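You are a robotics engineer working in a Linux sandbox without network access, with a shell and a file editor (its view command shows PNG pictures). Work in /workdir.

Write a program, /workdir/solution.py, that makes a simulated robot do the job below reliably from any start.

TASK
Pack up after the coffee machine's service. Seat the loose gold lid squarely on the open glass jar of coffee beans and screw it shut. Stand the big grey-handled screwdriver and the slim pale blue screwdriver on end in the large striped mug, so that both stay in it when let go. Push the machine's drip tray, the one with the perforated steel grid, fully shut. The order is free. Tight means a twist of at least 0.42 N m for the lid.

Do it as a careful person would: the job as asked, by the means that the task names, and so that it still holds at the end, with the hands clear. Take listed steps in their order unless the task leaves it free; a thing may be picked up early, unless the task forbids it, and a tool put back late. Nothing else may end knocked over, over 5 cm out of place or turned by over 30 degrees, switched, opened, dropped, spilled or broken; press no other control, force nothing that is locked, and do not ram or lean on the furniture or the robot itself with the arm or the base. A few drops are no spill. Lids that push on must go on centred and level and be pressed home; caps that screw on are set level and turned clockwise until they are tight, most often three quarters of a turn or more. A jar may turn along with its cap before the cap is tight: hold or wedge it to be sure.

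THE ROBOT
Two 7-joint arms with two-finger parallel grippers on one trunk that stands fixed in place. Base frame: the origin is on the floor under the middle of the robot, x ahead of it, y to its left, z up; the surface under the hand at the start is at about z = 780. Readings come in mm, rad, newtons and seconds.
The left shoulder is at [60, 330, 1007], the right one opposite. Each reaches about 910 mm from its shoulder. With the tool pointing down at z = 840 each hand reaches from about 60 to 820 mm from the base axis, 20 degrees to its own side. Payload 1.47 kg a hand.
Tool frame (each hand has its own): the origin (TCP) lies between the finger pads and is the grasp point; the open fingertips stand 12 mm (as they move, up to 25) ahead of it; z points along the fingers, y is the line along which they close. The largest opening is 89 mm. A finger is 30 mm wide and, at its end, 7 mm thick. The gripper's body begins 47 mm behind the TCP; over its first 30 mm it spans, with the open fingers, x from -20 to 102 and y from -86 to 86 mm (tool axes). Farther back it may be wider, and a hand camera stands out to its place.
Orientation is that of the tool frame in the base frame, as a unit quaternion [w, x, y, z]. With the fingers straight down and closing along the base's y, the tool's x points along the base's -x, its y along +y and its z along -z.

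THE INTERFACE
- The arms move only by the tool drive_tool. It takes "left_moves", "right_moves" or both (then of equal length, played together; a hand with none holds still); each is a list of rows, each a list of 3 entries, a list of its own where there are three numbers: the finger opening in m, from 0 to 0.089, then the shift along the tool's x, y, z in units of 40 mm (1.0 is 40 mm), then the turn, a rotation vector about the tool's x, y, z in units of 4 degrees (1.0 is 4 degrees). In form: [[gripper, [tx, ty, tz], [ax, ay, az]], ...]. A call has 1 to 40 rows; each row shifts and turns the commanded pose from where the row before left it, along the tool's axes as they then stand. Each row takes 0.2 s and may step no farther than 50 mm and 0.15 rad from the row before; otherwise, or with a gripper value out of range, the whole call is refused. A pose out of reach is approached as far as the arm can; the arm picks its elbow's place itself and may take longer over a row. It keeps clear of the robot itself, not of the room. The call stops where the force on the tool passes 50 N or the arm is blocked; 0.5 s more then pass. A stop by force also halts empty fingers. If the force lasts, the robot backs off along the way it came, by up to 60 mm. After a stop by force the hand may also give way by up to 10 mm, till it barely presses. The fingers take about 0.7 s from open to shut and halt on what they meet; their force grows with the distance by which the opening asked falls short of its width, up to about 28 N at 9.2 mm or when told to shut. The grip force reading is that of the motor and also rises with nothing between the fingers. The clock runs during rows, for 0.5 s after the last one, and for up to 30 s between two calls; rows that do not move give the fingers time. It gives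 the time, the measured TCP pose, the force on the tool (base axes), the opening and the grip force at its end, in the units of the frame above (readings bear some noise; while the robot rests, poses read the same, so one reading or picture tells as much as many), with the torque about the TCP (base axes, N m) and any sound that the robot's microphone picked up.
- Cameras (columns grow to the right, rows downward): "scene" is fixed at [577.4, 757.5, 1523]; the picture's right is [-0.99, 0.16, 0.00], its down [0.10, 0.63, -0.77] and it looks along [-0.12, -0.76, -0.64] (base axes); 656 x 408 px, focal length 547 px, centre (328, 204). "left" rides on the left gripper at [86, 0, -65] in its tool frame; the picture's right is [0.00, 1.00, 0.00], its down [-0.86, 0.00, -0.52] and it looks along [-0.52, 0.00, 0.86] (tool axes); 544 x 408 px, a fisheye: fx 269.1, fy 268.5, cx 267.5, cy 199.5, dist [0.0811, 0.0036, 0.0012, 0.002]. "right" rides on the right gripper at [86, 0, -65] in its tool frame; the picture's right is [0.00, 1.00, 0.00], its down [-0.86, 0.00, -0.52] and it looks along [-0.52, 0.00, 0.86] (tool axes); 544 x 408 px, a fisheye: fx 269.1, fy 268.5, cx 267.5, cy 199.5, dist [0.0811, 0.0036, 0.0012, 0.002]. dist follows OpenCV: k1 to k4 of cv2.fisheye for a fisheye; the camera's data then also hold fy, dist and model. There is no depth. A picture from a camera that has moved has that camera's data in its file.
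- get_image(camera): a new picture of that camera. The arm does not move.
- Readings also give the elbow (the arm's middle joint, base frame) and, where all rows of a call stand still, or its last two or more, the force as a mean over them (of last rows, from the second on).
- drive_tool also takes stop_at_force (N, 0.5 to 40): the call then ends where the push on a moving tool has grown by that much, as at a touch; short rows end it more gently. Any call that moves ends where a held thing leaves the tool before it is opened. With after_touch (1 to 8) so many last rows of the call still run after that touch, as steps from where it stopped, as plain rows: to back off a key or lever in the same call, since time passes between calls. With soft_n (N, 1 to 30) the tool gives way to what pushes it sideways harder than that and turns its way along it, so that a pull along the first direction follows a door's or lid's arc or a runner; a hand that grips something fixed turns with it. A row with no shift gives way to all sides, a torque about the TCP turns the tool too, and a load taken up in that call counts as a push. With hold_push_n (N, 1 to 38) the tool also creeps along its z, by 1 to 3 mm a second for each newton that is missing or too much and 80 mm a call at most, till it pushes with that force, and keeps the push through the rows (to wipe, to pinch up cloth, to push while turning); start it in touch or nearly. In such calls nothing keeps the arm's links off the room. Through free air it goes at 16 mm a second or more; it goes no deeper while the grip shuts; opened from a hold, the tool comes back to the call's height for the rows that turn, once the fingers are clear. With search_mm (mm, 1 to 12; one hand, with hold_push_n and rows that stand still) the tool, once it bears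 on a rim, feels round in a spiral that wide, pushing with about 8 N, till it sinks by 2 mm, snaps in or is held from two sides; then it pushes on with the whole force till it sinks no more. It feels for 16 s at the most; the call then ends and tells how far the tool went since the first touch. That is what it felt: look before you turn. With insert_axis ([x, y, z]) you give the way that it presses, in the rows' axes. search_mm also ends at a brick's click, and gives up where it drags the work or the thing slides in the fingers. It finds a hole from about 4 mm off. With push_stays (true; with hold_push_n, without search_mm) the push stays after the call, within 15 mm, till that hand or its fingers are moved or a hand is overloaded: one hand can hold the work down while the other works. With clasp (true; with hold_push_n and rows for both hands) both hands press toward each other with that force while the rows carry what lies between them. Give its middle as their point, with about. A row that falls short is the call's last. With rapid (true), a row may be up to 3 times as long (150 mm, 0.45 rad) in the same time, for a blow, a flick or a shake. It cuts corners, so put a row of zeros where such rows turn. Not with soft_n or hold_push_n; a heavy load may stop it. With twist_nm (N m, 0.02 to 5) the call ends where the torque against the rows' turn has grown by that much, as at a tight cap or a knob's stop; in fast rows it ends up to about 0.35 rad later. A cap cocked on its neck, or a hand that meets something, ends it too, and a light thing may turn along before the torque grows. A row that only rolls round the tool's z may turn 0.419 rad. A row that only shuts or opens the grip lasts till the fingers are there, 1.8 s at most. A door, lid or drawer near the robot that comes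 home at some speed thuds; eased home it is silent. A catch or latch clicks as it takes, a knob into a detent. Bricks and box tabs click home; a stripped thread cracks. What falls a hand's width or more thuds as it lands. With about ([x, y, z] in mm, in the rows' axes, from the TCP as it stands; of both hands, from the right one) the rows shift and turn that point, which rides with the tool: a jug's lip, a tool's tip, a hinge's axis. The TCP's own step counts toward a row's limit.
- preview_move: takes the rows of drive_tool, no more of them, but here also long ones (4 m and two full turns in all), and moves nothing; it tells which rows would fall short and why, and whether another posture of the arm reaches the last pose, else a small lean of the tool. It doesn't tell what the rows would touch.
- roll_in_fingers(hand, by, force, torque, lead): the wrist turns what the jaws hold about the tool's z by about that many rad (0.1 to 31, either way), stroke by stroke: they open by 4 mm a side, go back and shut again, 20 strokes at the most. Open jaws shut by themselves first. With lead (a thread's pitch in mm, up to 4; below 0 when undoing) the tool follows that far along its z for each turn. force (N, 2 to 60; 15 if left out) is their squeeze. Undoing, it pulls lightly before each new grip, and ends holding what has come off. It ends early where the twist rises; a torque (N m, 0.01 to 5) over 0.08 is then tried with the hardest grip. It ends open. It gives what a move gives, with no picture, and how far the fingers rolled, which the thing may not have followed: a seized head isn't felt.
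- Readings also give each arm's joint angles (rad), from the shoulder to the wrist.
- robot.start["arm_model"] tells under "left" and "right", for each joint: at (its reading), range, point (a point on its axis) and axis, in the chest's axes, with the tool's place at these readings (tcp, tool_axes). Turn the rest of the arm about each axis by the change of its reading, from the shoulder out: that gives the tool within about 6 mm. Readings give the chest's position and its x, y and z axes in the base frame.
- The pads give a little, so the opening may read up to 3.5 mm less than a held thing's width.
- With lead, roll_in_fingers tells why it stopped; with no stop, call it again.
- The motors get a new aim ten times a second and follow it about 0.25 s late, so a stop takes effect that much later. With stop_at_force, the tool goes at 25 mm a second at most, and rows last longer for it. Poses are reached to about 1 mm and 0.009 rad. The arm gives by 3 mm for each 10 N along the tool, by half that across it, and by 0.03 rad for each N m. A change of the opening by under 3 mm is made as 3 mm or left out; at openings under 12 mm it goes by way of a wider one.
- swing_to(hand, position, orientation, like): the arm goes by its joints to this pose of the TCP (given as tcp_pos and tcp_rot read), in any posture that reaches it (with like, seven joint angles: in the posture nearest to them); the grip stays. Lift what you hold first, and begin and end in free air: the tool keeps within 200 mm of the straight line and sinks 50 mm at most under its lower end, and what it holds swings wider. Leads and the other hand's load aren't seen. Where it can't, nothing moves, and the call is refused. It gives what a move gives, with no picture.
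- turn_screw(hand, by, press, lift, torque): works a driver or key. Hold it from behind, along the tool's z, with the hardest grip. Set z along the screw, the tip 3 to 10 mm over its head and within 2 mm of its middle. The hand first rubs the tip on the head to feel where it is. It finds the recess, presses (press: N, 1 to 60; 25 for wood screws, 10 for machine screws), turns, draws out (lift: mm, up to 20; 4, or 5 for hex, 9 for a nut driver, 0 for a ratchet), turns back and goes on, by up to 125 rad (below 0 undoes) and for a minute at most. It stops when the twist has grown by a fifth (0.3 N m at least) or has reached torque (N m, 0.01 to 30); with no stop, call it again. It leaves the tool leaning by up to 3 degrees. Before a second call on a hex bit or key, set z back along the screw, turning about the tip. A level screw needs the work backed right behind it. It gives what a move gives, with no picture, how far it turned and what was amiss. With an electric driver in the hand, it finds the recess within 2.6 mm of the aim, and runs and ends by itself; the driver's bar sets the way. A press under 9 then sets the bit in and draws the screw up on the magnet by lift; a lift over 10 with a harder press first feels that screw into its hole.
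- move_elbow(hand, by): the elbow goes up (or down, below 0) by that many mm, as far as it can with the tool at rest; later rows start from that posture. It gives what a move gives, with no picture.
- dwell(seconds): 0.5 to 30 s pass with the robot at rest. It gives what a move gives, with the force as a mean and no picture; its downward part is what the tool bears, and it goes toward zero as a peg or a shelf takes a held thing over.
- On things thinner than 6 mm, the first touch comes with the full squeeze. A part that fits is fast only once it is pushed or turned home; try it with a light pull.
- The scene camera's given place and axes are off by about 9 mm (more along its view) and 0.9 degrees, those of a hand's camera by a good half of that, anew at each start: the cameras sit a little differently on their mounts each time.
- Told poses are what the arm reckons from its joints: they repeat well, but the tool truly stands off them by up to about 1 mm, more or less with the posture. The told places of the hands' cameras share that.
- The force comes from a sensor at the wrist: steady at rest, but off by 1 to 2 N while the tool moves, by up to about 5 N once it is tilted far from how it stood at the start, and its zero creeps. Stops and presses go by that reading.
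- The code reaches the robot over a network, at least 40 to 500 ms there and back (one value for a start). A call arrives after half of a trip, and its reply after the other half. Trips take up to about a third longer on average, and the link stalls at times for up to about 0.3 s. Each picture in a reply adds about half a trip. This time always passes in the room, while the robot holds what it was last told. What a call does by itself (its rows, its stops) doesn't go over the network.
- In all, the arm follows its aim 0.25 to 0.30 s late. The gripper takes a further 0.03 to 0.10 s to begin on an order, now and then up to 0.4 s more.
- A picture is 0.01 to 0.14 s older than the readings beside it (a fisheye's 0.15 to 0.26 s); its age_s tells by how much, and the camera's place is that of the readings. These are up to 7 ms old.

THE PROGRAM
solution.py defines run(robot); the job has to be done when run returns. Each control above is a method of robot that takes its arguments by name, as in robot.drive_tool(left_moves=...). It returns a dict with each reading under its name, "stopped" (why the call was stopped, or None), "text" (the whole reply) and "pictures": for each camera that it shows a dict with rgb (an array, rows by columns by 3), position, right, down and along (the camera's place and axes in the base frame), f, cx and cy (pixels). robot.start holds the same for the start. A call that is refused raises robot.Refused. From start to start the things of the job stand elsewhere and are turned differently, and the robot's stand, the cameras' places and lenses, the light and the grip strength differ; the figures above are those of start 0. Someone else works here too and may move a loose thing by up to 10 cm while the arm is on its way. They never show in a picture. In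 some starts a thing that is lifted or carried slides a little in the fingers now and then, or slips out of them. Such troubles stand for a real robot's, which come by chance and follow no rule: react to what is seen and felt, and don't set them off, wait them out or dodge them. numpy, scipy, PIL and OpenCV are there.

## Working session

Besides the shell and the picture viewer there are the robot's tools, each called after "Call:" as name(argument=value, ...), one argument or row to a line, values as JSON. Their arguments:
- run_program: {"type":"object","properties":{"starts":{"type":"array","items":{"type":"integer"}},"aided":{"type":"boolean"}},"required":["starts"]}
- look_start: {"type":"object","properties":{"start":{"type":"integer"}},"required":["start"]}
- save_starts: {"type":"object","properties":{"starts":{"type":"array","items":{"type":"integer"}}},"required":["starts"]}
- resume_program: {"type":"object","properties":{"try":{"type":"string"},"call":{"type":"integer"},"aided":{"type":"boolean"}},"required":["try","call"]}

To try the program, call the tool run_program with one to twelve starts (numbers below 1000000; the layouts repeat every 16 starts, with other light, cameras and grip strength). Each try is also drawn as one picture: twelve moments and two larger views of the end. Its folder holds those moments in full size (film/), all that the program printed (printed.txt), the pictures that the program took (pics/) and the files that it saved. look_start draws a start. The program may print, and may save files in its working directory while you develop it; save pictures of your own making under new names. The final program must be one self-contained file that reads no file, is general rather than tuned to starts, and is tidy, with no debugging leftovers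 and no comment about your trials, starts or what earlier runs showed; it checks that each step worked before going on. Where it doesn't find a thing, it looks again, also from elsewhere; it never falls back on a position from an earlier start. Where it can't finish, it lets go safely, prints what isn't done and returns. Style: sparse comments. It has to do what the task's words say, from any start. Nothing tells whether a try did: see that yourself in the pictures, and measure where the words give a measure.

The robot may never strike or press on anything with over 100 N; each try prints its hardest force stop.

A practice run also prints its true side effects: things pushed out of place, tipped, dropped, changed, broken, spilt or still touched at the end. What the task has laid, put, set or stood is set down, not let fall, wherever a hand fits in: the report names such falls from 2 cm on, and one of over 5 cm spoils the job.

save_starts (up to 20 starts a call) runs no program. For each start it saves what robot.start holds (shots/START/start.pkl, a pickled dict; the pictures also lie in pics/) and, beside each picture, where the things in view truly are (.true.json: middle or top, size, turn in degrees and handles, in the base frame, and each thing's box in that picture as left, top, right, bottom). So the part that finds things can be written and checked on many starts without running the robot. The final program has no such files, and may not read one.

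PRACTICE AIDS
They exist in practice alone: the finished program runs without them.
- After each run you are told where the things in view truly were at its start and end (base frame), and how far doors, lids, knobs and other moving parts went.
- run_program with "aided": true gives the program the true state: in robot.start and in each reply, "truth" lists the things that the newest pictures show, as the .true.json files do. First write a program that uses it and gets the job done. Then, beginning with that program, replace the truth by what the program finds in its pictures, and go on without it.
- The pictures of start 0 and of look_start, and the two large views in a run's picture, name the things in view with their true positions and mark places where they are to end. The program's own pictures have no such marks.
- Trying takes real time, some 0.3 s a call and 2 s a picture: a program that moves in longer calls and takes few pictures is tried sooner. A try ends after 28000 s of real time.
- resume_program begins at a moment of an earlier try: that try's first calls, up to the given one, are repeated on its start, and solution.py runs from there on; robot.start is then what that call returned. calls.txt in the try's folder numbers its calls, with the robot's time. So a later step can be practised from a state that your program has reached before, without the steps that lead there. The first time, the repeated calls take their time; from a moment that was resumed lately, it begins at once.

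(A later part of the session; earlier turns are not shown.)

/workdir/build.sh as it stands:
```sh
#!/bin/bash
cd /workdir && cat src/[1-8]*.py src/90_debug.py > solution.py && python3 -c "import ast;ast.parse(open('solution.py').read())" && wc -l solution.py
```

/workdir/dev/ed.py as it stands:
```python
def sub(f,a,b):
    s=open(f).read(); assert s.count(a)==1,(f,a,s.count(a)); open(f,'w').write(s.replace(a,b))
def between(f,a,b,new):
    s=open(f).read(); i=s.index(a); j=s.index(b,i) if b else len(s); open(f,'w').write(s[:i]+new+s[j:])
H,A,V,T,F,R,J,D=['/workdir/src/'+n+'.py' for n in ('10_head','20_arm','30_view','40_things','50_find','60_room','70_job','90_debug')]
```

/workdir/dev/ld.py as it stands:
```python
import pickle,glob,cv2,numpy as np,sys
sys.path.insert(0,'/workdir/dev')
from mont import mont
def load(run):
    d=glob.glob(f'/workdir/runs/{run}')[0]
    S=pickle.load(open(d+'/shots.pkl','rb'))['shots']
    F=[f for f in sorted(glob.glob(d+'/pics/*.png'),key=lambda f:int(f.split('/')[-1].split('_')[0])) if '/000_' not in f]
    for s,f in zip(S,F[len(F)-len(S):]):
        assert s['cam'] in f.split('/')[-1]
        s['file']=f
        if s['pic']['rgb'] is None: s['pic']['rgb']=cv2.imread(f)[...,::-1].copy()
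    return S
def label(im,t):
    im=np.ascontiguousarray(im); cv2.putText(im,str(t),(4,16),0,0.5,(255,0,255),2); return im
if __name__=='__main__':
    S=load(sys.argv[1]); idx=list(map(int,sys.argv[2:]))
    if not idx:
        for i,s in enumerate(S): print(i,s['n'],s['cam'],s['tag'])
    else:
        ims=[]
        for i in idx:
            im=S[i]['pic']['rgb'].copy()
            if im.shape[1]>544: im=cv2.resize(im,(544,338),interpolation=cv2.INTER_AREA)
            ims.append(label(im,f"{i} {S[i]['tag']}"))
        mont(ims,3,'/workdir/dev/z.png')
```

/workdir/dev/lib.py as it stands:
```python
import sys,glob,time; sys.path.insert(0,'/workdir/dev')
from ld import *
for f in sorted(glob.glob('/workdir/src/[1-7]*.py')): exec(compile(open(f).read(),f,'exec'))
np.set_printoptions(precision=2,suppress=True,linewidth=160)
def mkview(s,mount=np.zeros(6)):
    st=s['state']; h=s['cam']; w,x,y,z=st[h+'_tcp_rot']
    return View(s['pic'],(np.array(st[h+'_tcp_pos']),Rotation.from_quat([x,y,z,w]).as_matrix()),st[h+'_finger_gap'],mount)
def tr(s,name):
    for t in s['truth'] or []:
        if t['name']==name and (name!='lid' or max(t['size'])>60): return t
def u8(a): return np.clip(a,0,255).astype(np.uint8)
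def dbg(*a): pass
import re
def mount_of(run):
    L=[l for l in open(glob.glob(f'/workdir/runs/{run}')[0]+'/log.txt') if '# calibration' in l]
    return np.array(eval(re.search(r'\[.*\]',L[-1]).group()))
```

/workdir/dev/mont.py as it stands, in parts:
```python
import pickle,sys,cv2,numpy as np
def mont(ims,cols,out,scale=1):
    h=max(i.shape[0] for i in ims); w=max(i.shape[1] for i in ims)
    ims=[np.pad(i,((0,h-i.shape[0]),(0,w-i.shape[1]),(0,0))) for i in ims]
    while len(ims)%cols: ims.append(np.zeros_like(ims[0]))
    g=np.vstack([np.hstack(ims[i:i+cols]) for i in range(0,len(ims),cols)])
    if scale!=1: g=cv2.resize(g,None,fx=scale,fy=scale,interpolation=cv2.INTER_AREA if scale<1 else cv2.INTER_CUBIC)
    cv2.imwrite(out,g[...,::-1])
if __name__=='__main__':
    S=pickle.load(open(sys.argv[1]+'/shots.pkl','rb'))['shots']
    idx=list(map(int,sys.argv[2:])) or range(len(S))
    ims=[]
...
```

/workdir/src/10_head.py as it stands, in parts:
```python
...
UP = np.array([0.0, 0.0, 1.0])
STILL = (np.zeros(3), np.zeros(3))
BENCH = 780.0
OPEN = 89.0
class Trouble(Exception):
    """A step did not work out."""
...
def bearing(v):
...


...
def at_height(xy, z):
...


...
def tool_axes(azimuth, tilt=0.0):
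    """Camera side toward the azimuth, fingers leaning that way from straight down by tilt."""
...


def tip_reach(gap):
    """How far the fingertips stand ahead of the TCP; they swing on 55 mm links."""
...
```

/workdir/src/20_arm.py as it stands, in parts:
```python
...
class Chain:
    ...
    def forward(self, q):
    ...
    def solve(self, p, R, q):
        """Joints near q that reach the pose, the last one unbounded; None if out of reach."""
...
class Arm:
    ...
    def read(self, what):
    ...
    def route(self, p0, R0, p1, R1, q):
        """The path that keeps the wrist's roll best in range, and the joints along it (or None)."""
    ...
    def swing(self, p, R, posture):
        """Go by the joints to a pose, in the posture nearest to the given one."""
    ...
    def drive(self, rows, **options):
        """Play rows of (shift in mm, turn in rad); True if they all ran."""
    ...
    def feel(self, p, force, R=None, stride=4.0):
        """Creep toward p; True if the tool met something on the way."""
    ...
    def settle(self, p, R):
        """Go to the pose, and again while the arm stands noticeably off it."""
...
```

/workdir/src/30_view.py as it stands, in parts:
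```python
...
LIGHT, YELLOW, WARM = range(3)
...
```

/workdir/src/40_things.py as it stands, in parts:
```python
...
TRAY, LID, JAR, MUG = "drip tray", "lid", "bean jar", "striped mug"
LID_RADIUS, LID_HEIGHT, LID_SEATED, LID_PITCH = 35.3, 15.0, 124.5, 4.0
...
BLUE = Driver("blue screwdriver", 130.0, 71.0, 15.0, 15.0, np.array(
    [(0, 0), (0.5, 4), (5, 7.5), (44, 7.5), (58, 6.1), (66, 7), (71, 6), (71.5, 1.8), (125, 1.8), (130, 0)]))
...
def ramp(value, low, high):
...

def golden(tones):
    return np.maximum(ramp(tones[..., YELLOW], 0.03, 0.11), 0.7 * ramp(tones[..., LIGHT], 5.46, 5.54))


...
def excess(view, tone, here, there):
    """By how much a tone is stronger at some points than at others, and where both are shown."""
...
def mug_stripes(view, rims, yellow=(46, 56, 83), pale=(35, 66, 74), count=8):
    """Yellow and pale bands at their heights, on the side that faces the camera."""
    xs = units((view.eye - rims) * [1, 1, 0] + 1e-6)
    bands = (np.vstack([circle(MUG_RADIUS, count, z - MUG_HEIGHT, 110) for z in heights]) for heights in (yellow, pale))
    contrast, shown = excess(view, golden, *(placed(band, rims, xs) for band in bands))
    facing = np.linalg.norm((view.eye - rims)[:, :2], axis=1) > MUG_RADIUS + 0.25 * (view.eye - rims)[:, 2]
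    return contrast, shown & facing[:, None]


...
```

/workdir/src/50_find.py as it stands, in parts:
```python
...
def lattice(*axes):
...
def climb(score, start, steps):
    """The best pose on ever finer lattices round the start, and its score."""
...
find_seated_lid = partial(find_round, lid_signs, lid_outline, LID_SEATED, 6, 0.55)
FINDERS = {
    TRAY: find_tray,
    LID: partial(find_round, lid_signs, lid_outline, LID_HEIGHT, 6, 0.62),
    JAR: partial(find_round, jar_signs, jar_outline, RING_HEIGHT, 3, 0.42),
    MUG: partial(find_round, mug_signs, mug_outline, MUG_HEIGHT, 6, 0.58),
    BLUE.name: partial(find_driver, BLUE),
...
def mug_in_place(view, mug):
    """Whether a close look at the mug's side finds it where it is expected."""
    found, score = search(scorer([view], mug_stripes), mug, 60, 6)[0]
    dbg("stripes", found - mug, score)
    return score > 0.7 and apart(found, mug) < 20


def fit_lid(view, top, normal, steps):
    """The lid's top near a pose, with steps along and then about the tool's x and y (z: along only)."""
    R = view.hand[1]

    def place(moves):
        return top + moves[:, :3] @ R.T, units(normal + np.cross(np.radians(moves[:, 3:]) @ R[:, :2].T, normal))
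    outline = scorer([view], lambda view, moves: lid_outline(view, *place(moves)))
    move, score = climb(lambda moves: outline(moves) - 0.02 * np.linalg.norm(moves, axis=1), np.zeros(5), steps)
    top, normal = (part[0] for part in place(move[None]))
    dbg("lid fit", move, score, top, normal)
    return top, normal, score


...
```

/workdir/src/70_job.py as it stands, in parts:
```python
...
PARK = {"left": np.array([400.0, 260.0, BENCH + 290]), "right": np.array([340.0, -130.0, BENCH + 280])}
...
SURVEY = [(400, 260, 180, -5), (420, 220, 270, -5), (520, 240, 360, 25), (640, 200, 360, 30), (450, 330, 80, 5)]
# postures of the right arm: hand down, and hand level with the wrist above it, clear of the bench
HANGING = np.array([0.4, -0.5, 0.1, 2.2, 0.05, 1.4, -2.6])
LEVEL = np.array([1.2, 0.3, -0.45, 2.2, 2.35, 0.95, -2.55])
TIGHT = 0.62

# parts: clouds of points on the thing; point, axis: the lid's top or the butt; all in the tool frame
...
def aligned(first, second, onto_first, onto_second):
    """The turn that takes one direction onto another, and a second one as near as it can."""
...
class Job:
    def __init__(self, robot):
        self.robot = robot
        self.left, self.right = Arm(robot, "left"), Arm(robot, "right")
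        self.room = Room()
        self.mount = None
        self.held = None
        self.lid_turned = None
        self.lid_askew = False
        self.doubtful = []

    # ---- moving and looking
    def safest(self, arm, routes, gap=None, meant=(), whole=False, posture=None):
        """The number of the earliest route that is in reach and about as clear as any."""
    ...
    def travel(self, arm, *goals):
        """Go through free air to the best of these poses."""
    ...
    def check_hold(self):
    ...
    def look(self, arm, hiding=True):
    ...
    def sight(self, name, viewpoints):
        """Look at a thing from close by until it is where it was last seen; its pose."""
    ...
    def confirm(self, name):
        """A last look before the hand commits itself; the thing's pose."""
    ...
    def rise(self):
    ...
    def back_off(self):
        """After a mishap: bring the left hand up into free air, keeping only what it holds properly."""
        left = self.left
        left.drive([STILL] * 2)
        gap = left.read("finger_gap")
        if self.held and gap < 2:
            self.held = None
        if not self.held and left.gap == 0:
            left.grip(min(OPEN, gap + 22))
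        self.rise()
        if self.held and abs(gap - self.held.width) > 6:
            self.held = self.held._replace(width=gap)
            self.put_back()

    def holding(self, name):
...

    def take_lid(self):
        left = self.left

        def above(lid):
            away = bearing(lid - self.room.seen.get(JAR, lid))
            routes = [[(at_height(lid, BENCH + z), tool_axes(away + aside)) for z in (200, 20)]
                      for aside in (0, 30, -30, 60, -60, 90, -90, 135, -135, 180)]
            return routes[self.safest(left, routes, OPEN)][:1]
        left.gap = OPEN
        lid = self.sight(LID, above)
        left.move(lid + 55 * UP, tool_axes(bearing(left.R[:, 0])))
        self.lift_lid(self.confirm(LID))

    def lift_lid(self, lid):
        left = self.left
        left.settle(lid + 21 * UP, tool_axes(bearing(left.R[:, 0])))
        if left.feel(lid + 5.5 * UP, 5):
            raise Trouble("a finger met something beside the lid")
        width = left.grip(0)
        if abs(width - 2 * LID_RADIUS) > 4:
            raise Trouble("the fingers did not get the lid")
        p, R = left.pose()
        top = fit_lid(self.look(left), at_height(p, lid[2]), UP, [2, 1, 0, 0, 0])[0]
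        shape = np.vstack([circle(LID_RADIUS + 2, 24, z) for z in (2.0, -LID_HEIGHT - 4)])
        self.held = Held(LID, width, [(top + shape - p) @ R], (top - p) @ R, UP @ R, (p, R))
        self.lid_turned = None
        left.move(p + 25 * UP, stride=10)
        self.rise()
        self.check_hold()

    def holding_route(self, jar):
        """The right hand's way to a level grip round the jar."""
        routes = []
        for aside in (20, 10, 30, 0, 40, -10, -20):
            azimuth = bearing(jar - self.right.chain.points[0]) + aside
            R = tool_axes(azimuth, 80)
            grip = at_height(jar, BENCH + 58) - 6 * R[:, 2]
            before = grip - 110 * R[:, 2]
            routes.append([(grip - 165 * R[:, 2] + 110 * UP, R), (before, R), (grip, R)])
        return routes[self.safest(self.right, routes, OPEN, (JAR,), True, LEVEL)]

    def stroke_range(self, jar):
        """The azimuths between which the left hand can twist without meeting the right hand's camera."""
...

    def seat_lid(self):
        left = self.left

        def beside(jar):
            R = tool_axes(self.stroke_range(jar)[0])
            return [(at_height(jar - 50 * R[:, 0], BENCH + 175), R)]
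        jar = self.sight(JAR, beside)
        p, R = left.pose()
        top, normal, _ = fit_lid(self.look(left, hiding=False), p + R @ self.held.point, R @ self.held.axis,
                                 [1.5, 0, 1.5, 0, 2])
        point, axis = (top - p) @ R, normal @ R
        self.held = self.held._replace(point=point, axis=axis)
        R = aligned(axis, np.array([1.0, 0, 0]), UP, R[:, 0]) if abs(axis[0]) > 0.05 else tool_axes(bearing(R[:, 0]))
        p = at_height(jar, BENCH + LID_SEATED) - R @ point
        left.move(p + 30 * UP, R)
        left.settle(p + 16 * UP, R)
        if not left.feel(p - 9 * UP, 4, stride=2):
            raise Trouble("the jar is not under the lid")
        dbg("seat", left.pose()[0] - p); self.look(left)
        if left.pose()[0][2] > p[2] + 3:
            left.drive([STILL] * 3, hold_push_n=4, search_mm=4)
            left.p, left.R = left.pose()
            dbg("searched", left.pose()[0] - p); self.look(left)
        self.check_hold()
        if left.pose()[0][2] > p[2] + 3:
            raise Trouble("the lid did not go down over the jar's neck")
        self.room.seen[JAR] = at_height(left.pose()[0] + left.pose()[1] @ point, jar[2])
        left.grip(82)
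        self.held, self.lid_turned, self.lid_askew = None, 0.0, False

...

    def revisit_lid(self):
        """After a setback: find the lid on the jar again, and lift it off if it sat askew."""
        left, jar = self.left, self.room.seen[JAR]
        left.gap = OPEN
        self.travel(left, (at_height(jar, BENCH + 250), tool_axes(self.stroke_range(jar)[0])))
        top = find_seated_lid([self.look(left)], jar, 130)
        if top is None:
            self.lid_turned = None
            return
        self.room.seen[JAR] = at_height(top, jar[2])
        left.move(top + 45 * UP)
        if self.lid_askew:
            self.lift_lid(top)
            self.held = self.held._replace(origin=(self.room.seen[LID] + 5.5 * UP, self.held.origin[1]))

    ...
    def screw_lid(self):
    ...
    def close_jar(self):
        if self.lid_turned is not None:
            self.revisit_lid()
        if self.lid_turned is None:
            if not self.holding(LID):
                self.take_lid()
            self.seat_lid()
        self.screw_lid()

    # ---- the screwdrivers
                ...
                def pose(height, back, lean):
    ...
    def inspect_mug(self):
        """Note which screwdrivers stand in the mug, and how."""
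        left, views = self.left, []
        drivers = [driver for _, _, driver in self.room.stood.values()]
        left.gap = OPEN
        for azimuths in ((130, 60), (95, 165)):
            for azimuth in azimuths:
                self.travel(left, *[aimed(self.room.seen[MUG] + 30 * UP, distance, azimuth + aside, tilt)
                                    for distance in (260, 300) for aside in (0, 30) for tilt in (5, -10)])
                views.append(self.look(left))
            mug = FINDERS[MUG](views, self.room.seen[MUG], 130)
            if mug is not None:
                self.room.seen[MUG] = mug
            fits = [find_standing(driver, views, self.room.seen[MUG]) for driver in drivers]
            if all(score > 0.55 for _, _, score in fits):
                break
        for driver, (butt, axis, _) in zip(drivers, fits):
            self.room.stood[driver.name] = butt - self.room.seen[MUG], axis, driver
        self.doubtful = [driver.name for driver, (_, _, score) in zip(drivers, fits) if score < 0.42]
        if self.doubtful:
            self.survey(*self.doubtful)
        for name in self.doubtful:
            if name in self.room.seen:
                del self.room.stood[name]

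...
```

```bash
cd /workdir && python3 dev/ld.py 016_start208 11 12 13 14 18 19; sed -n '/^30 /,/^46 /p;/^52 /,/^65 /p' runs/016_start208/log.txt | grep -v "#\|pic" | sed 's/ e -\?[0-9]* j7 [-0-9.]*//; s/close_jar\///; s/stopped in row.*/STOP/' | cut -c1-180
```

```text
30 60.5 take_lid/lift_lid/grip l [379.9, 170.2, 800.2] F [0.0, -0.2, 0.5] T [0.04, 0.0, 0.03] gap 70.3 28.0
32 62.5 take_lid/lift_lid l [380.0, 170.2, 826.1] F [-0.1, -0.2, 0.1] T [0.03, -0.01, 0.01] gap 70.3 12.2
33 65.2 take_lid/lift_lid/rise l [379.8, 170.9, 979.9] F [0.2, -0.1, 0.2] T [0.02, 0.02, 0.0] gap 70.3 27.9
34 72.7 seat_lid/sight/travel l [435.9, 269.7, 954.5] F [0.3, -0.2, 0.3] T [0.04, 0.05, 0.01] gap 70.3 26.9
37 74.7 seat_lid l [405.6, 309.6, 936.1] F [0.2, -0.4, 0.1] T [0.06, 0.04, 0.02] gap 70.3 26.9
38 76.0 seat_lid/settle l [405.6, 309.5, 921.8] F [0.3, -0.2, 0.2] T [0.03, 0.04, 0.01] gap 70.3 26.9
39 78.1 seat_lid/feel l [406.0, 309.2, 913.5] F [-0.2, -0.4, 0.0] T [0.04, 0.02, 0.01] gap 70.3 27.0 STOP
41 96.7 seat_lid l [406.0, 307.9, 904.9] F [-0.8, 1.9, 5.8] T [0.07, 0.06, 0.0] gap 70.3 27.1 the left tool went since the first touch: [0.0, -0.8, -0.2]
43 98.7 seat_lid/grip l [405.9, 308.0, 904.9] F [0.7, 0.3, -0.2] T [0.01, 0.05, 0.0] gap 82.5 0.1
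44 100.0 screw_lid l [406.2, 308.1, 911.3] F [0.3, -0.2, 0.1] T [0.05, 0.06, 0.01] gap 88.8 0.0
46 101.5 back_off l [406.1, 308.1, 911.1] F [0.2, -0.3, 0.0] T [0.05, 0.04, 0.01] gap 88.8 0.0
52 110.1 revisit_lid/lift_lid/feel l [410.5, 314.9, 910.0] F [0.0, 0.0, 0.2] T [0.0, 0.0, 0.01] gap 88.8 0.1
53 111.7 revisit_lid/lift_lid/grip l [410.4, 314.6, 910.3] F [-0.2, -0.4, 0.4] T [0.03, -0.01, 0.02] gap 70.3 27.4
55 113.6 revisit_lid/lift_lid l [410.7, 314.5, 935.8] F [0.2, -0.2, -0.1] T [0.05, 0.03, 0.01] gap 70.3 27.8
56 115.3 revisit_lid/lift_lid/rise l [410.5, 314.7, 979.5] F [0.2, -0.1, 0.2] T [0.02, 0.03, 0.02] gap 70.3 27.6
57 116.9 seat_lid/sight/travel l [440.3, 275.1, 954.9] F [0.2, 0.0, 0.1] T [0.02, 0.02, 0.01] gap 70.3 27.7
60 119.0 seat_lid l [409.3, 316.0, 938.4] F [0.1, -0.2, 0.1] T [0.04, 0.02, 0.01] gap 70.0 27.0
61 120.3 seat_lid/settle l [409.7, 315.9, 924.2] F [0.1, 0.0, 0.2] T [0.0, 0.02, 0.02] gap 70.0 27.2
62 124.1 seat_lid/feel l [409.6, 315.6, 901.3] F [0.0, 0.1, 0.6] T [-0.01, 0.02, 0.0] gap 70.0 27.1 STOP
64 125.6 seat_lid/grip l [409.6, 315.5, 901.4] F [0.3, -0.3, 0.3] T [0.05, 0.06, 0.0] gap 81.8 0.0
65 127.0 screw_lid l [411.3, 315.0, 912.6] F [0.1, -0.1, 0.2] T [0.03, 0.03, 0.01] gap 88.8 0.0
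```

View /workdir/dev/z.png

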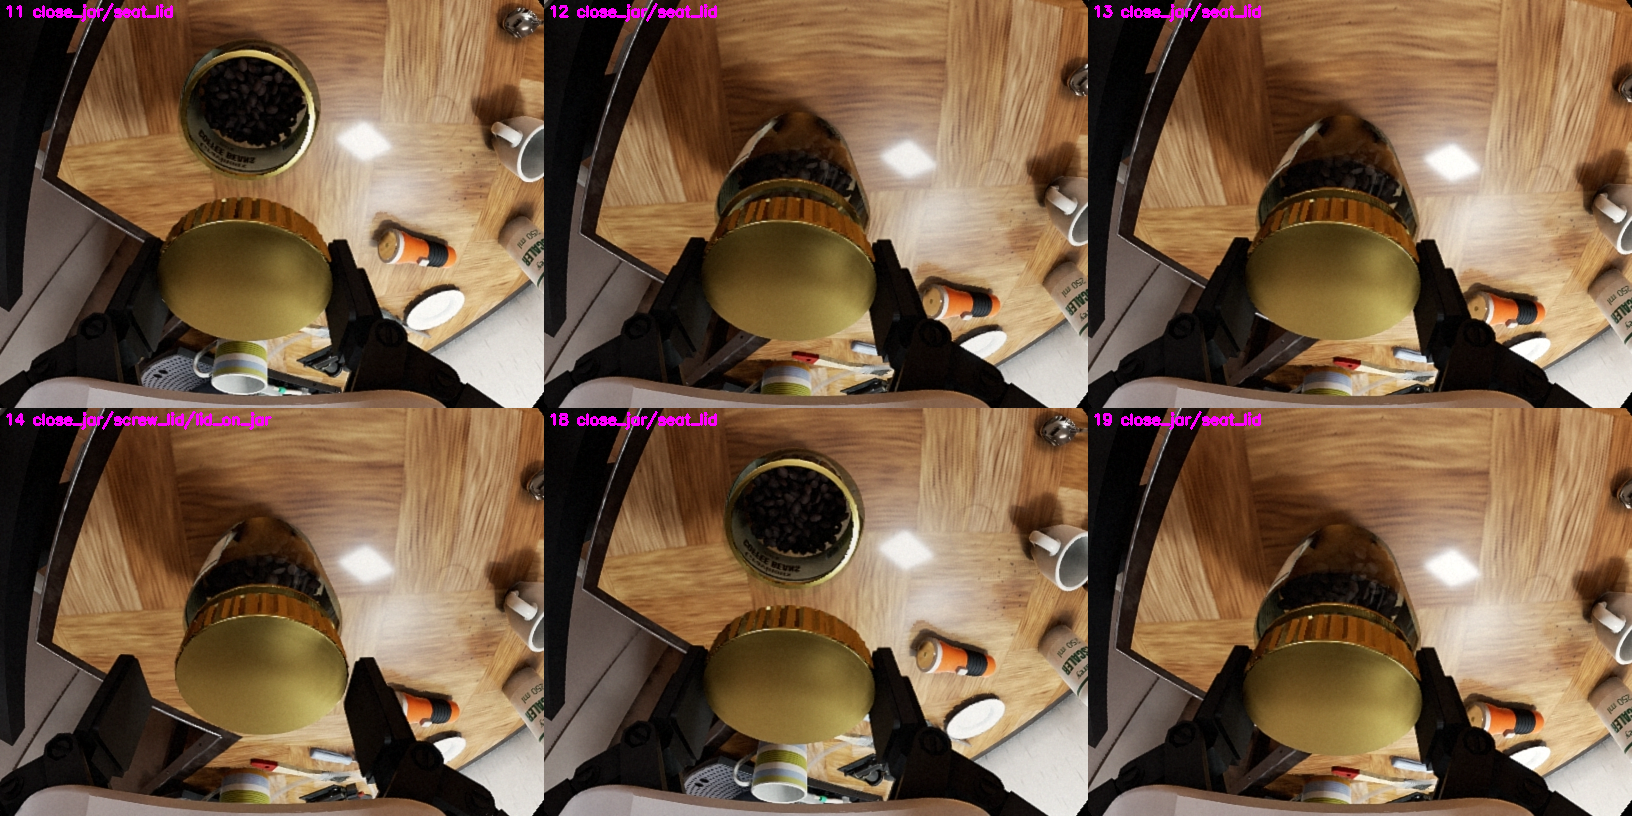

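```bash
cd /workdir && grep -h "since the first touch" runs/01[456]*/log.txt | sed 's/.*first touch: //' | cut -c1-20 | tr '\n' ' '; python3 dev/ld.py 016_start209 | tail -18 | tr '\n' ';'; grep "standing" runs/016_start209/log.txt | cut -c1-120; python3 dev/ld.py 016_start209 22 23 32
```

```text
[0.5, -2.4, -8.2] st [1.1, -0.2, -8.3] st [1.8, -2.2, -9.0] st [0.5, -1.9, -8.9] st [-3.0, -1.5, -7.2] s [-0.9, -0.3, -0.3] [-1.7, -1.9, -0.6] [0.0, -0.8, -0.2] [-0.1, 1.0, 0.0] [0.6, 1.1, 0.0] [0.3, 1.3, 0.0] [-1.7, 0.4, 0.1] [-0.6, 0.1, 0.0] [1.5, 0.6, -8.6] sto [-2.0, -3.9, -8.3] s [-0.6, 1.2, -8.8] st [0.0, -1.4, -8.8] st 22 106 left stand_driver/inspect_mug;23 108 left stand_driver/inspect_mug;24 110 left stand_driver/inspect_mug;25 113 left stand_driver/inspect_mug;26 115 left stand_driver/take_driver/sight;27 118 left stand_driver/take_driver/confirm;28 122 left stand_driver/take_driver;29 125 left stand_driver/take_driver;30 127 left stand_driver/sight;31 129 left stand_driver;32 133 left stand_driver;33 139 left stand_driver/sight;34 141 left stand_driver;35 145 left stand_driver;36 150 left stand_driver/inspect_mug;37 152 left stand_driver/inspect_mug;38 154 left stand_driver/inspect_mug;39 157 left stand_driver/inspect_mug;   # standing blue screwdriver [21.26, 21.7, -5.13, -29.54] 0.39 [655.33, -9.3, 838.99]
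   # standing blue screwdriver [21.26, 22.06, -5.01, -30.11] 0.45 [655.51, -9.45, 838.77]
   # standing blue screwdriver [16.48, 25.22, -6.17, -31.47] 0.49 [653.19, -8.76, 838.0]
   # standing grey screwdriver [-21.22, 8.36, 35.96, -6.51] 0.62 [689.46, -6.28, 875.26]
   # standing blue screwdriver [19.34, 20.8, -5.49, -29.35] 0.53 [654.13, -9.98, 839.48]
   # standing grey screwdriver [-22.33, 10.75, 34.33, -4.67] 0.6 [687.77, -4.48, 875.43]
```

View /workdir/dev/z.png

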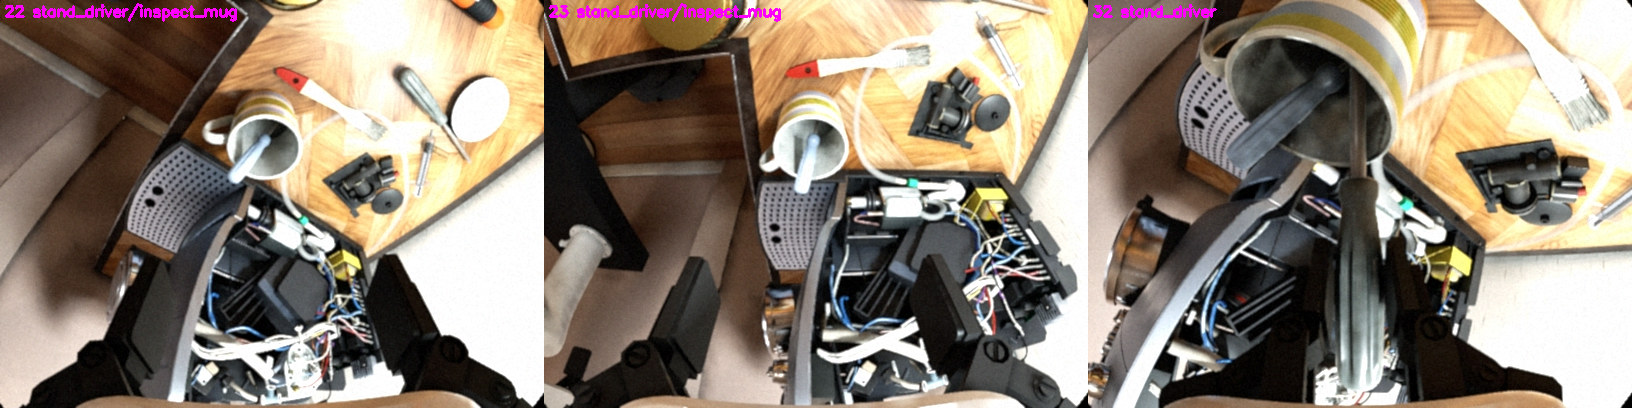

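```bash
cd /workdir && cat > dev/t5.py <<'EOF'
from lib import *
class Rb:
    start=pickle.load(open('/workdir/shots/0/start.pkl','rb')); Refused=RuntimeError
j=Job(Rb); L,Rr=j.left,j.right
print(L.chain.low,L.chain.high,Rr.chain.low,Rr.chain.high)
def marg(a,q): return np.minimum(q-a.chain.low,a.chain.high-q).min().round(2)
M=LEVEL*[-1,1,-1,1,-1,1,-1]
for meet in ([380,60,1010],[420,100,1030],[340,60,1010]):
  for az in (-90,-70,-110):
    R=tool_axes(az,90); meet=np.array(meet,float)
    q0=L.chain.solve(np.array([380,170,980.]),tool_axes(az),np.array([0.3,-0.3,-0.2,1.8,0,1.6,-1.0]))
    p,js=L.route(np.array([380,170,980.]),tool_axes(az),meet,R,q0)
    o=[meet,az,'L',None if js is None else (js[-1],marg(L,js[-1]),int(L.chain.forward(js[-1])[2][3:,2].min()))]
    for s in (1,-1):
        R2=np.column_stack([s*R[:,1],s*R[:,0],-R[:,2]]); assert np.linalg.det(R2)>0
        q=Rr.chain.solve(meet+30*R[:,2],R2,LEVEL)
        o+=['R',None if q is None else (q,marg(Rr,q),int(Rr.chain.forward(q)[2][3:,2].min()))]
    print(*o)
EOF
cd dev && python3 t5.py | sed 's/array//g; s/np.float64//g; s/ \+/ /g'
```

```text
[-3.05 -2.02 -3.05 -0.05 -3.05 -1.66 -3.05] [3.05 2.06 3.05 3.16 3.05 3.11 3.05] [-3.05 -2.02 -3.05 -0.05 -3.05 -1.66 -3.05] [3.05 2.06 3.05 3.16 3.05 3.11 3.05]
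[ 380. 60. 1010.] -90 L (([ 1.07, -0.24, -0.96, 2.65, 1.56, 1.34, -2.52]), (0.51), 1010) R (([ 1.09, -0.08, -0.7 , 2.57, 1.87, 1.3 , -4.13]), (-1.07), 1009) R (([ 0.96, -0.07, -0.57, 2.57, 1.87, 1.31, -0.98]), (0.59), 1009)
[ 380. 60. 1010.] -70 L (([ 1.49, -0.95, -1.15, 2.8 , 1.99, 0.46, -2.98]), (0.07), 1010) R (([ 1.01, 0.27, -0.76, 2.26, 1.62, 1.76, -4.02]), (-0.97), 1009) R (([ 0.85, 0.23, -0.59, 2.26, 1.6 , 1.72, -0.88]), (0.9), 1010)
[ 380. 60. 1010.] -110 L (([ 0.69, 0.16, -0.65, 2.34, 1.39, 1.83, -2.51]), (0.55), 1010) R (([ 1.17, -0.31, -0.55, 2.74, 2.41, 0.94, -4.42]), (-1.36), 1009) R (([ 1.08, -0.3 , -0.46, 2.75, 2.41, 0.96, -1.25]), (0.41), 1009)
[ 420. 100. 1030.] -90 L (([ 0.94, -0.12, -0.97, 2.52, 1.49, 1.51, -2.44]), (0.61), 1030) R (([ 1.13, 0.06, -0.69, 2.38, 1.94, 1.31, -4.04]), (-0.98), 1029) R (([ 0.96, 0.05, -0.51, 2.38, 1.93, 1.3 , -0.9 ]), (0.78), 1029)
[ 420. 100. 1030.] -70 L (([ 1.4 , -0.98, -1.16, 2.74, 1.65, 0.45, -2.66]), (0.4), 1030) R (([ 1.01, 0.38, -0.73, 2.07, 1.72, 1.77, -3.92]), (-0.86), 1029) R (([ 0.83, 0.34, -0.53, 2.07, 1.67, 1.7 , -0.78]), (1.09), 1030)
[ 420. 100. 1030.] -110 L (([ 0.57, 0.24, -0.66, 2.19, 1.34, 1.96, -2.46]), (0.6), 1030) R (([ 1.24, -0.16, -0.57, 2.55, 2.43, 0.92, -4.33]), (-1.28), 1029) R (([ 1.09, -0.15, -0.42, 2.55, 2.43, 0.94, -1.17]), (0.61), 1030)
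[ 340. 60. 1010.] -90 L (([ 1.13, -0.5 , -0.98, 2.78, 1.5 , 1.11, -2.52]), (0.38), 1010) R (([ 1.11, -0.22, -0.64, 2.68, 1.9 , 1.2 , -4.17]), (-1.11), 1009) R (([ 1.01, -0.21, -0.55, 2.68, 1.9 , 1.22, -1.02]), (0.48), 1009)
[ 340. 60. 1010.] -70 L (([ 1.76, -1.87, -1.34, 3.08, 0.75, -0.57, -2.18]), (0.08), 932) R (([ 1.05, 0.12, -0.74, 2.39, 1.6 , 1.66, -4.05]), (-1.0), 1009) R (([ 0.91, 0.11, -0.6 , 2.39, 1.59, 1.64, -0.91]), (0.77), 1010)
[ 340. 60. 1010.] -110 L (([ 0.78, 0.02, -0.72, 2.49, 1.35, 1.75, -2.52]), (0.54), 1010) R (([ 1.17, -0.43, -0.46, 2.83, 2.51, 0.88, -4.49]), (-1.44), 1009) R (([ 1.13, -0.43, -0.42, 2.84, 2.51, 0.89, -1.33]), (0.32), 1010)
```

```bash
cd /workdir/dev && python3 - <<'EOF'
from ed import *
sub(T,'''def golden(tones):
    return np.maximum(ramp(tones[..., YELLOW], 0.03, 0.11), 0.7''','''def yellowish(tones):
    return ramp(tones[..., YELLOW], 0.03, 0.11)


def golden(tones):
    return np.maximum(yellowish(tones), 0.7''')
sub(T,'contrast, shown = excess(view, golden,','contrast, shown = excess(view, yellowish,')
sub(F,'return score > 0.7 and','return score > 0.6 and')
sub(F,'''def fit_lid(view, top, normal, steps):
    """The lid's top near a pose, with steps along and then about the tool's x and y (z: along only)."""''','''def fit_lid(view, top, normal, steps, count=2):
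    """The lid's top within count steps of a pose: shifts along the tool's axes, then turns about its x and y."""''')
sub(F,'''    move, score = climb(lambda moves: outline(moves) - 0.02 * np.linalg.norm(moves, axis=1), np.zeros(5), steps)
''','''
    def likely(moves):
        return outline(moves) - 0.02 * np.linalg.norm(moves, axis=1)
    moves = lattice(*(np.arange(-count, count + 1) * step if step else [0.0] for step in steps))
    move, score = climb(likely, moves[np.argmax(likely(moves))], steps)
''')
sub(J,'''TIGHT = 0.62
''','''FACING = np.array([0.96, 0.05, -0.51, 2.38, 1.93, 1.3, -0.9])
MEETING = np.array([390.0, 160.0, BENCH + 240])
TIGHT = 0.62
''')
sub(J,"# postures of the right arm: hand down, and hand level with the wrist above it, clear of the bench","# postures of the right arm: hand down; hand level, wrist clear of the bench; hand facing the left one")
sub(J,'''        self.lid_turned = None
        self.lid_askew = False
''','''        self.lid_home = None
        self.lid_turned = None
        self.lid_askew = False
        self.lid_fell = False
''')
sub(J,'''        if self.held and gap < 2:
            self.held = None
''','''        if self.held and gap < 2:
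            self.lid_fell = self.lid_askew = self.held.name == LID
            self.held = None
''')
between(J,'    def take_lid','    def lift_lid','''    def take_lid(self):
        left, jar = self.left, self.room.seen.get(JAR)

        def above(lid):
            first = 180 if jar is None else self.stroke_range(jar)[0]
            routes = [[(at_height(lid, BENCH + z), tool_axes(first + aside)) for z in (200, 20)]
                      for aside in (0, -30, 30, -60, 60, -90, 90, -135, 135, 180)]
            return routes[self.safest(left, routes, OPEN)][:1]
        left.gap = OPEN
        lid = self.sight(LID, above)
        if self.lid_home is None:
            self.lid_home = lid
        left.move(lid + 55 * UP, tool_axes(bearing(left.R[:, 0])))
        upturned = self.lid_fell and self.is_upturned(self.confirm(LID))
        self.lift_lid(self.confirm(LID))
        if upturned:
            self.turn_lid_over()
            self.take_lid()

    def is_upturned(self, lid):
        """Touch the lid's middle with shut fingers: in an upturned one they sink below the rim."""
        left, start = self.left, self.left.p
        left.grip(0)
        left.move(lid + (tip_reach(0) + 12) * UP)
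        hollow = not left.feel(lid + (tip_reach(0) - 7) * UP, 4, stride=2)
        left.move(start, stride=15)
        left.grip(OPEN)
        return hollow

    def turn_lid_over(self):
        """Pass the lid to the right hand, which takes it from the closed side and lays it down."""
        left, right, held = self.left, self.right, self.held
        routes = [[(at_height(spot, BENCH + z), tool_axes(azimuth)) for z in (220, 20)]
                  for spot in (self.lid_home, held.origin[0]) for azimuth in (200, 170, 240)]
        above, down = routes[self.safest(right, routes, OPEN, posture=HANGING)]
        self.travel(left, (MEETING, tool_axes(-100, 90)))
        p, R = left.pose()
        grip = self.lid_in_hand() + (LID_HEIGHT + 5.5) * R[:, 2]
        opposite = -R[:, [1, 0, 2]]
        right.swing(grip + 80 * R[:, 2], opposite, FACING)
        try:
            right.settle(grip + 25 * R[:, 2], opposite)
            if right.feel(grip, 4) or abs(right.grip(0) - 2 * LID_RADIUS) > 4:
                right.grip(OPEN)
                right.move(grip + 80 * R[:, 2], stride=15)
                raise Trouble("the right hand did not get the lid")
            left.grip(OPEN)
            self.held = None
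            left.move(p - 70 * R[:, 2], stride=20)
            self.travel(left, (PARK["left"] + [0, 180, 0], tool_axes(-100)))
            right.swing(*above, HANGING)
            right.move(down[0] + 25 * UP, down[1], stride=25)
            right.feel(down[0] - 10 * UP, 4)
            right.grip(OPEN)
            right.move(*above, stride=25)
            self.room.seen[LID] = at_height(down[0], BENCH + LID_HEIGHT)
        finally:
            right.gap = OPEN
            right.swing(PARK["right"], tool_axes(180), HANGING)

''')
sub(J,"UP, [2, 1, 0, 0, 0])[0]","UP, [1.5, 1, 0, 0, 0], 4)[0]")
between(J,'    def seat_lid','    def revisit_lid','''    def lid_in_hand(self):
        """Measure the lid between the fingers again, as it may have slid; the middle of its top."""
        view = self.look(self.left, hiding=False)
        p, R = view.hand
        top, normal, _ = fit_lid(view, p + R @ self.held.point, R @ self.held.axis, [1.5, 0, 1.5, 0, 2], 6)
        self.held = self.held._replace(point=(top - p) @ R, axis=normal @ R)
        return top

    def seat_lid(self):
        left = self.left

        def beside(jar):
            R = tool_axes(self.stroke_range(jar)[0])
            return [(at_height(jar - 50 * R[:, 0], BENCH + 175), R)]

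        def seated():
            self.check_hold()
            top = self.lid_in_hand()
            dbg("seat", top - at_height(jar, BENCH + LID_SEATED), left.pose()[0] - p)
            return top[2] < BENCH + LID_SEATED + 4
        jar = self.sight(JAR, beside)
        self.lid_in_hand()
        axis = self.held.axis
        R = aligned(axis, np.array([1.0, 0, 0]), UP, left.R[:, 0]) if abs(axis[0]) > 0.06 else left.R
        p = at_height(jar, BENCH + LID_SEATED) - R @ self.held.point
        left.move(p + 30 * UP, R)
        left.settle(p + 18 * UP, R)
        if not left.feel(p - 12 * UP, 4, stride=2):
            raise Trouble("the jar is not under the lid")
        if not seated():
            left.feel(p - 6 * UP, 6, stride=1.5)
            if not seated():
                left.drive([STILL] * 3, hold_push_n=4, search_mm=4)
                left.p, left.R = left.pose()
                if not seated():
                    raise Trouble("the lid did not go down over the jar's neck")
        p, R = left.pose()
        self.room.seen[JAR] = at_height(p + R @ self.held.point, jar[2])
        left.grip(OPEN)
        self.held, self.lid_turned, self.lid_askew, self.lid_fell = None, 0.0, False, False

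    def lid_on_jar(self):
        """The middle of the lid's top, which has to sit level and low on the jar."""
        view = self.look(self.left)
        top = find_seated_lid([view], self.room.seen[JAR], 16)
        if top is not None:
            fine, normal, score = fit_lid(view, top, UP, [1, 1, 1.5, 2, 2])
            if score > 0.45 and fine[2] < top[2] + 4 and normal[2] > np.cos(np.radians(5)):
                return at_height(fine, top[2])
        self.lid_askew = self.lid_turned == 0
        raise Trouble("the lid does not sit squarely on the jar")

''')
sub(J,"origin=(self.room.seen[LID] + 5.5 * UP,","origin=(self.lid_home + 5.5 * UP,")
sub(J,"        if self.lid_turned is not None:\n            self.revisit_lid()","        if not self.held and (self.lid_turned is not None or self.lid_fell):\n            self.revisit_lid()")
sub(J,'''        self.lid_turned = None
        left.move(p + 25 * UP, stride=10)
        self.rise()
''','''        self.lid_turned = None
        left.move(p + 25 * UP, stride=10)
        left.move(at_height(p, BENCH + 175), stride=25)
''')
sub(J,'''        """After a setback: find the lid on the jar again, and lift it off if it sat askew."""''','''        """After a setback: look whether the lid is on the jar, and lift it off if it sits askew."""''')
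sub(J,'all(score > 0.55 for _, _, score in fits)','all(score > (0.4 if driver is BLUE else 0.55) for driver, (_, _, score) in zip(drivers, fits))')
sub(J,'if score < 0.42]','if score < (0.33 if driver is BLUE else 0.42)]')
EOF
cat > t7.py <<'EOF'
from lib import *
import lib
out=[]
def dbg(*a): out.append(a)
lib.dbg=dbg
for d in sorted(glob.glob('/workdir/runs/01[56]*')):
    run=d.split('/')[-1]; S=load(run); m=mount_of(run); o=[]
    L=open(d+'/log.txt').read().split('\n')
    for i,s in enumerate(S):
        if s['tag'].endswith('lid_on_jar'):
            v=mkview(s,m); top=find_seated_lid([v],v.hand[0],16); sc=out[-1][3]
            if top is None: o.append(('none',round(sc,2))); continue
            f,n,e=fit_lid(v,top,UP,[1,1,1.5,2,2]); o.append((round(sc,2),round(e,2),(f-top).round().astype(int).tolist(),round(float(np.degrees(np.arccos(n[2]))),1)))
    mug=[eval(re.findall(r'\[.*?\]',l)[1]) for l in L if 'round mug' in l][1]
    for s in S:
        if s['tag']=='stand_driver' and s['state']['left_tcp_pos'][2]<940: mug_in_place(mkview(s,m),np.array(mug)); o.append(round(out[-1][2],2))
    V=[mkview(s,m) for s in S if s['tag']=='survey'][:5]; FINDERS[MUG](V,(540,210),340); o.append(('mug',round(out[-1][3],2)))
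    print(run[-3:],*o)
EOF
python3 t7.py; cd .. && ./build.sh
```

```text
100 (0.94, 0.73, [0, 0, 0], 0.5) (0.89, 0.75, [0, 0, 0], 0.4) 1.0 1.0 ('mug', 0.84)
101 (0.95, 0.81, [0, 0, 0], 0.4) (0.97, 0.81, [0, 0, 0], 0.3) 1.0 1.0 ('mug', 0.85)
102 (0.94, 0.7, [0, 0, 0], 0.3) (0.99, 0.75, [0, 0, 0], 0.3) 1.0 1.0 ('mug', 0.84)
103 (0.97, 0.8, [0, 0, 0], 0.2) (0.86, 0.84, [0, 0, 0], 0.2) 1.0 0.9 ('mug', 0.83)
104 (0.86, 0.73, [0, 0, 0], 0.0) (0.84, 0.76, [0, -1, 0], 0.9) 1.0 0.98 ('mug', 0.85)
105 (0.97, 0.71, [0, 0, 0], 0.3) (0.97, 0.76, [0, -1, -1], 0.6) 1.0 1.0 ('mug', 0.83)
106 (0.95, 0.75, [0, 0, 1], 1.1) (0.97, 0.78, [0, 0, 0], 1.2) 1.0 1.0 ('mug', 0.86)
107 (0.83, 0.78, [0, 0, 0], 0.3) (0.72, 0.74, [1, -4, 0], 0.4) 1.0 1.0 ('mug', 0.82)
208 (0.98, 0.75, [0, 0, 0], 0.0) (0.98, 0.78, [0, 0, 0], 0.0) (0.97, 0.82, [0, 0, 0], 0.0) 1.0 1.0 ('mug', 0.85)
209 (0.79, 0.84, [0, 0, 0], 0.0) (0.76, 0.84, [0, -1, -1], 0.7) 1.0 1.0 1.0 ('mug', 0.83)
210 1.0 1.0 ('mug', 0.82)
211 (0.86, 0.72, [0, 0, 0], 0.9) (0.74, 0.76, [0, 0, 0], 0.8) 1.0 1.0 ('mug', 0.86)
220 (0.97, 0.74, [0, 0, 0], 0.0) (0.89, 0.79, [0, -1, 0], 0.6) 1.0 1.0 ('mug', 0.85)
221 (0.93, 0.75, [0, 0, 0], 0.0) (0.91, 0.8, [0, 0, 0], 0.5) 1.0 1.0 ('mug', 0.84)
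222 (0.98, 0.74, [0, 0, 0], 0.7) (0.96, 0.81, [0, 0, 0], 0.7) 1.0 1.0 ('mug', 0.84)
223 (0.94, 0.7, [0, 0, 0], 0.5) (0.94, 0.76, [0, 0, 0], 0.5) 1.0 1.0 ('mug', 0.84)
1499 solution.py
```

```bash
cd /workdir/dev && python3 - <<'EOF'
from ed import *
sub(J,"fit_lid(view, top, UP, [1, 1, 1.5, 2, 2])","fit_lid(view, top, UP, [1.2, 1.2, 1.5, 2, 2], 3)")
sub(J,'''        if upturned:
            self.turn_lid_over()
            self.take_lid()
''','''        if upturned:
            self.held = self.held._replace(name="upturned lid")
''')
sub(J,'''            self.lid_fell = self.lid_askew = self.held.name == LID
''','''            if self.held.name == LID:
                self.lid_fell = self.lid_askew = True
''')
sub(J,'''        if self.lid_turned is None:
            if not self.holding(LID):
                self.take_lid()
            self.seat_lid()
        self.screw_lid()
''','''        if self.lid_turned is None:
            self.fetch_lid()
            self.seat_lid()
        self.screw_lid()
''')
sub(J,'''    def lift_lid(self''','''    def fetch_lid(self):
        """Get the lid into the left hand, the right way up."""
        for _ in range(2):
            if not self.holding(LID):
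                self.take_lid()
            if self.held.name == LID:
                return
            self.turn_lid_over()
        raise Trouble("the lid stays upside down")

    def lift_lid(self''')
open(D,'a').write('''
FAULT = ''
if FAULT == 'flip':
    _fetch = Job.fetch_lid
    def fetch(s):
        if not hasattr(s, 'once'):
            s.once = 1; s.take_lid(); s.turn_lid_over(); s.lid_fell = True
        _fetch(s)
    Job.fetch_lid = fetch
    Job.stand_driver = lambda s, d: None
''')
EOF
cd .. && sed -i "s/^FAULT = .*/FAULT = 'flip'/" src/90_debug.py && ./build.sh
```

```text
1518 solution.py
```

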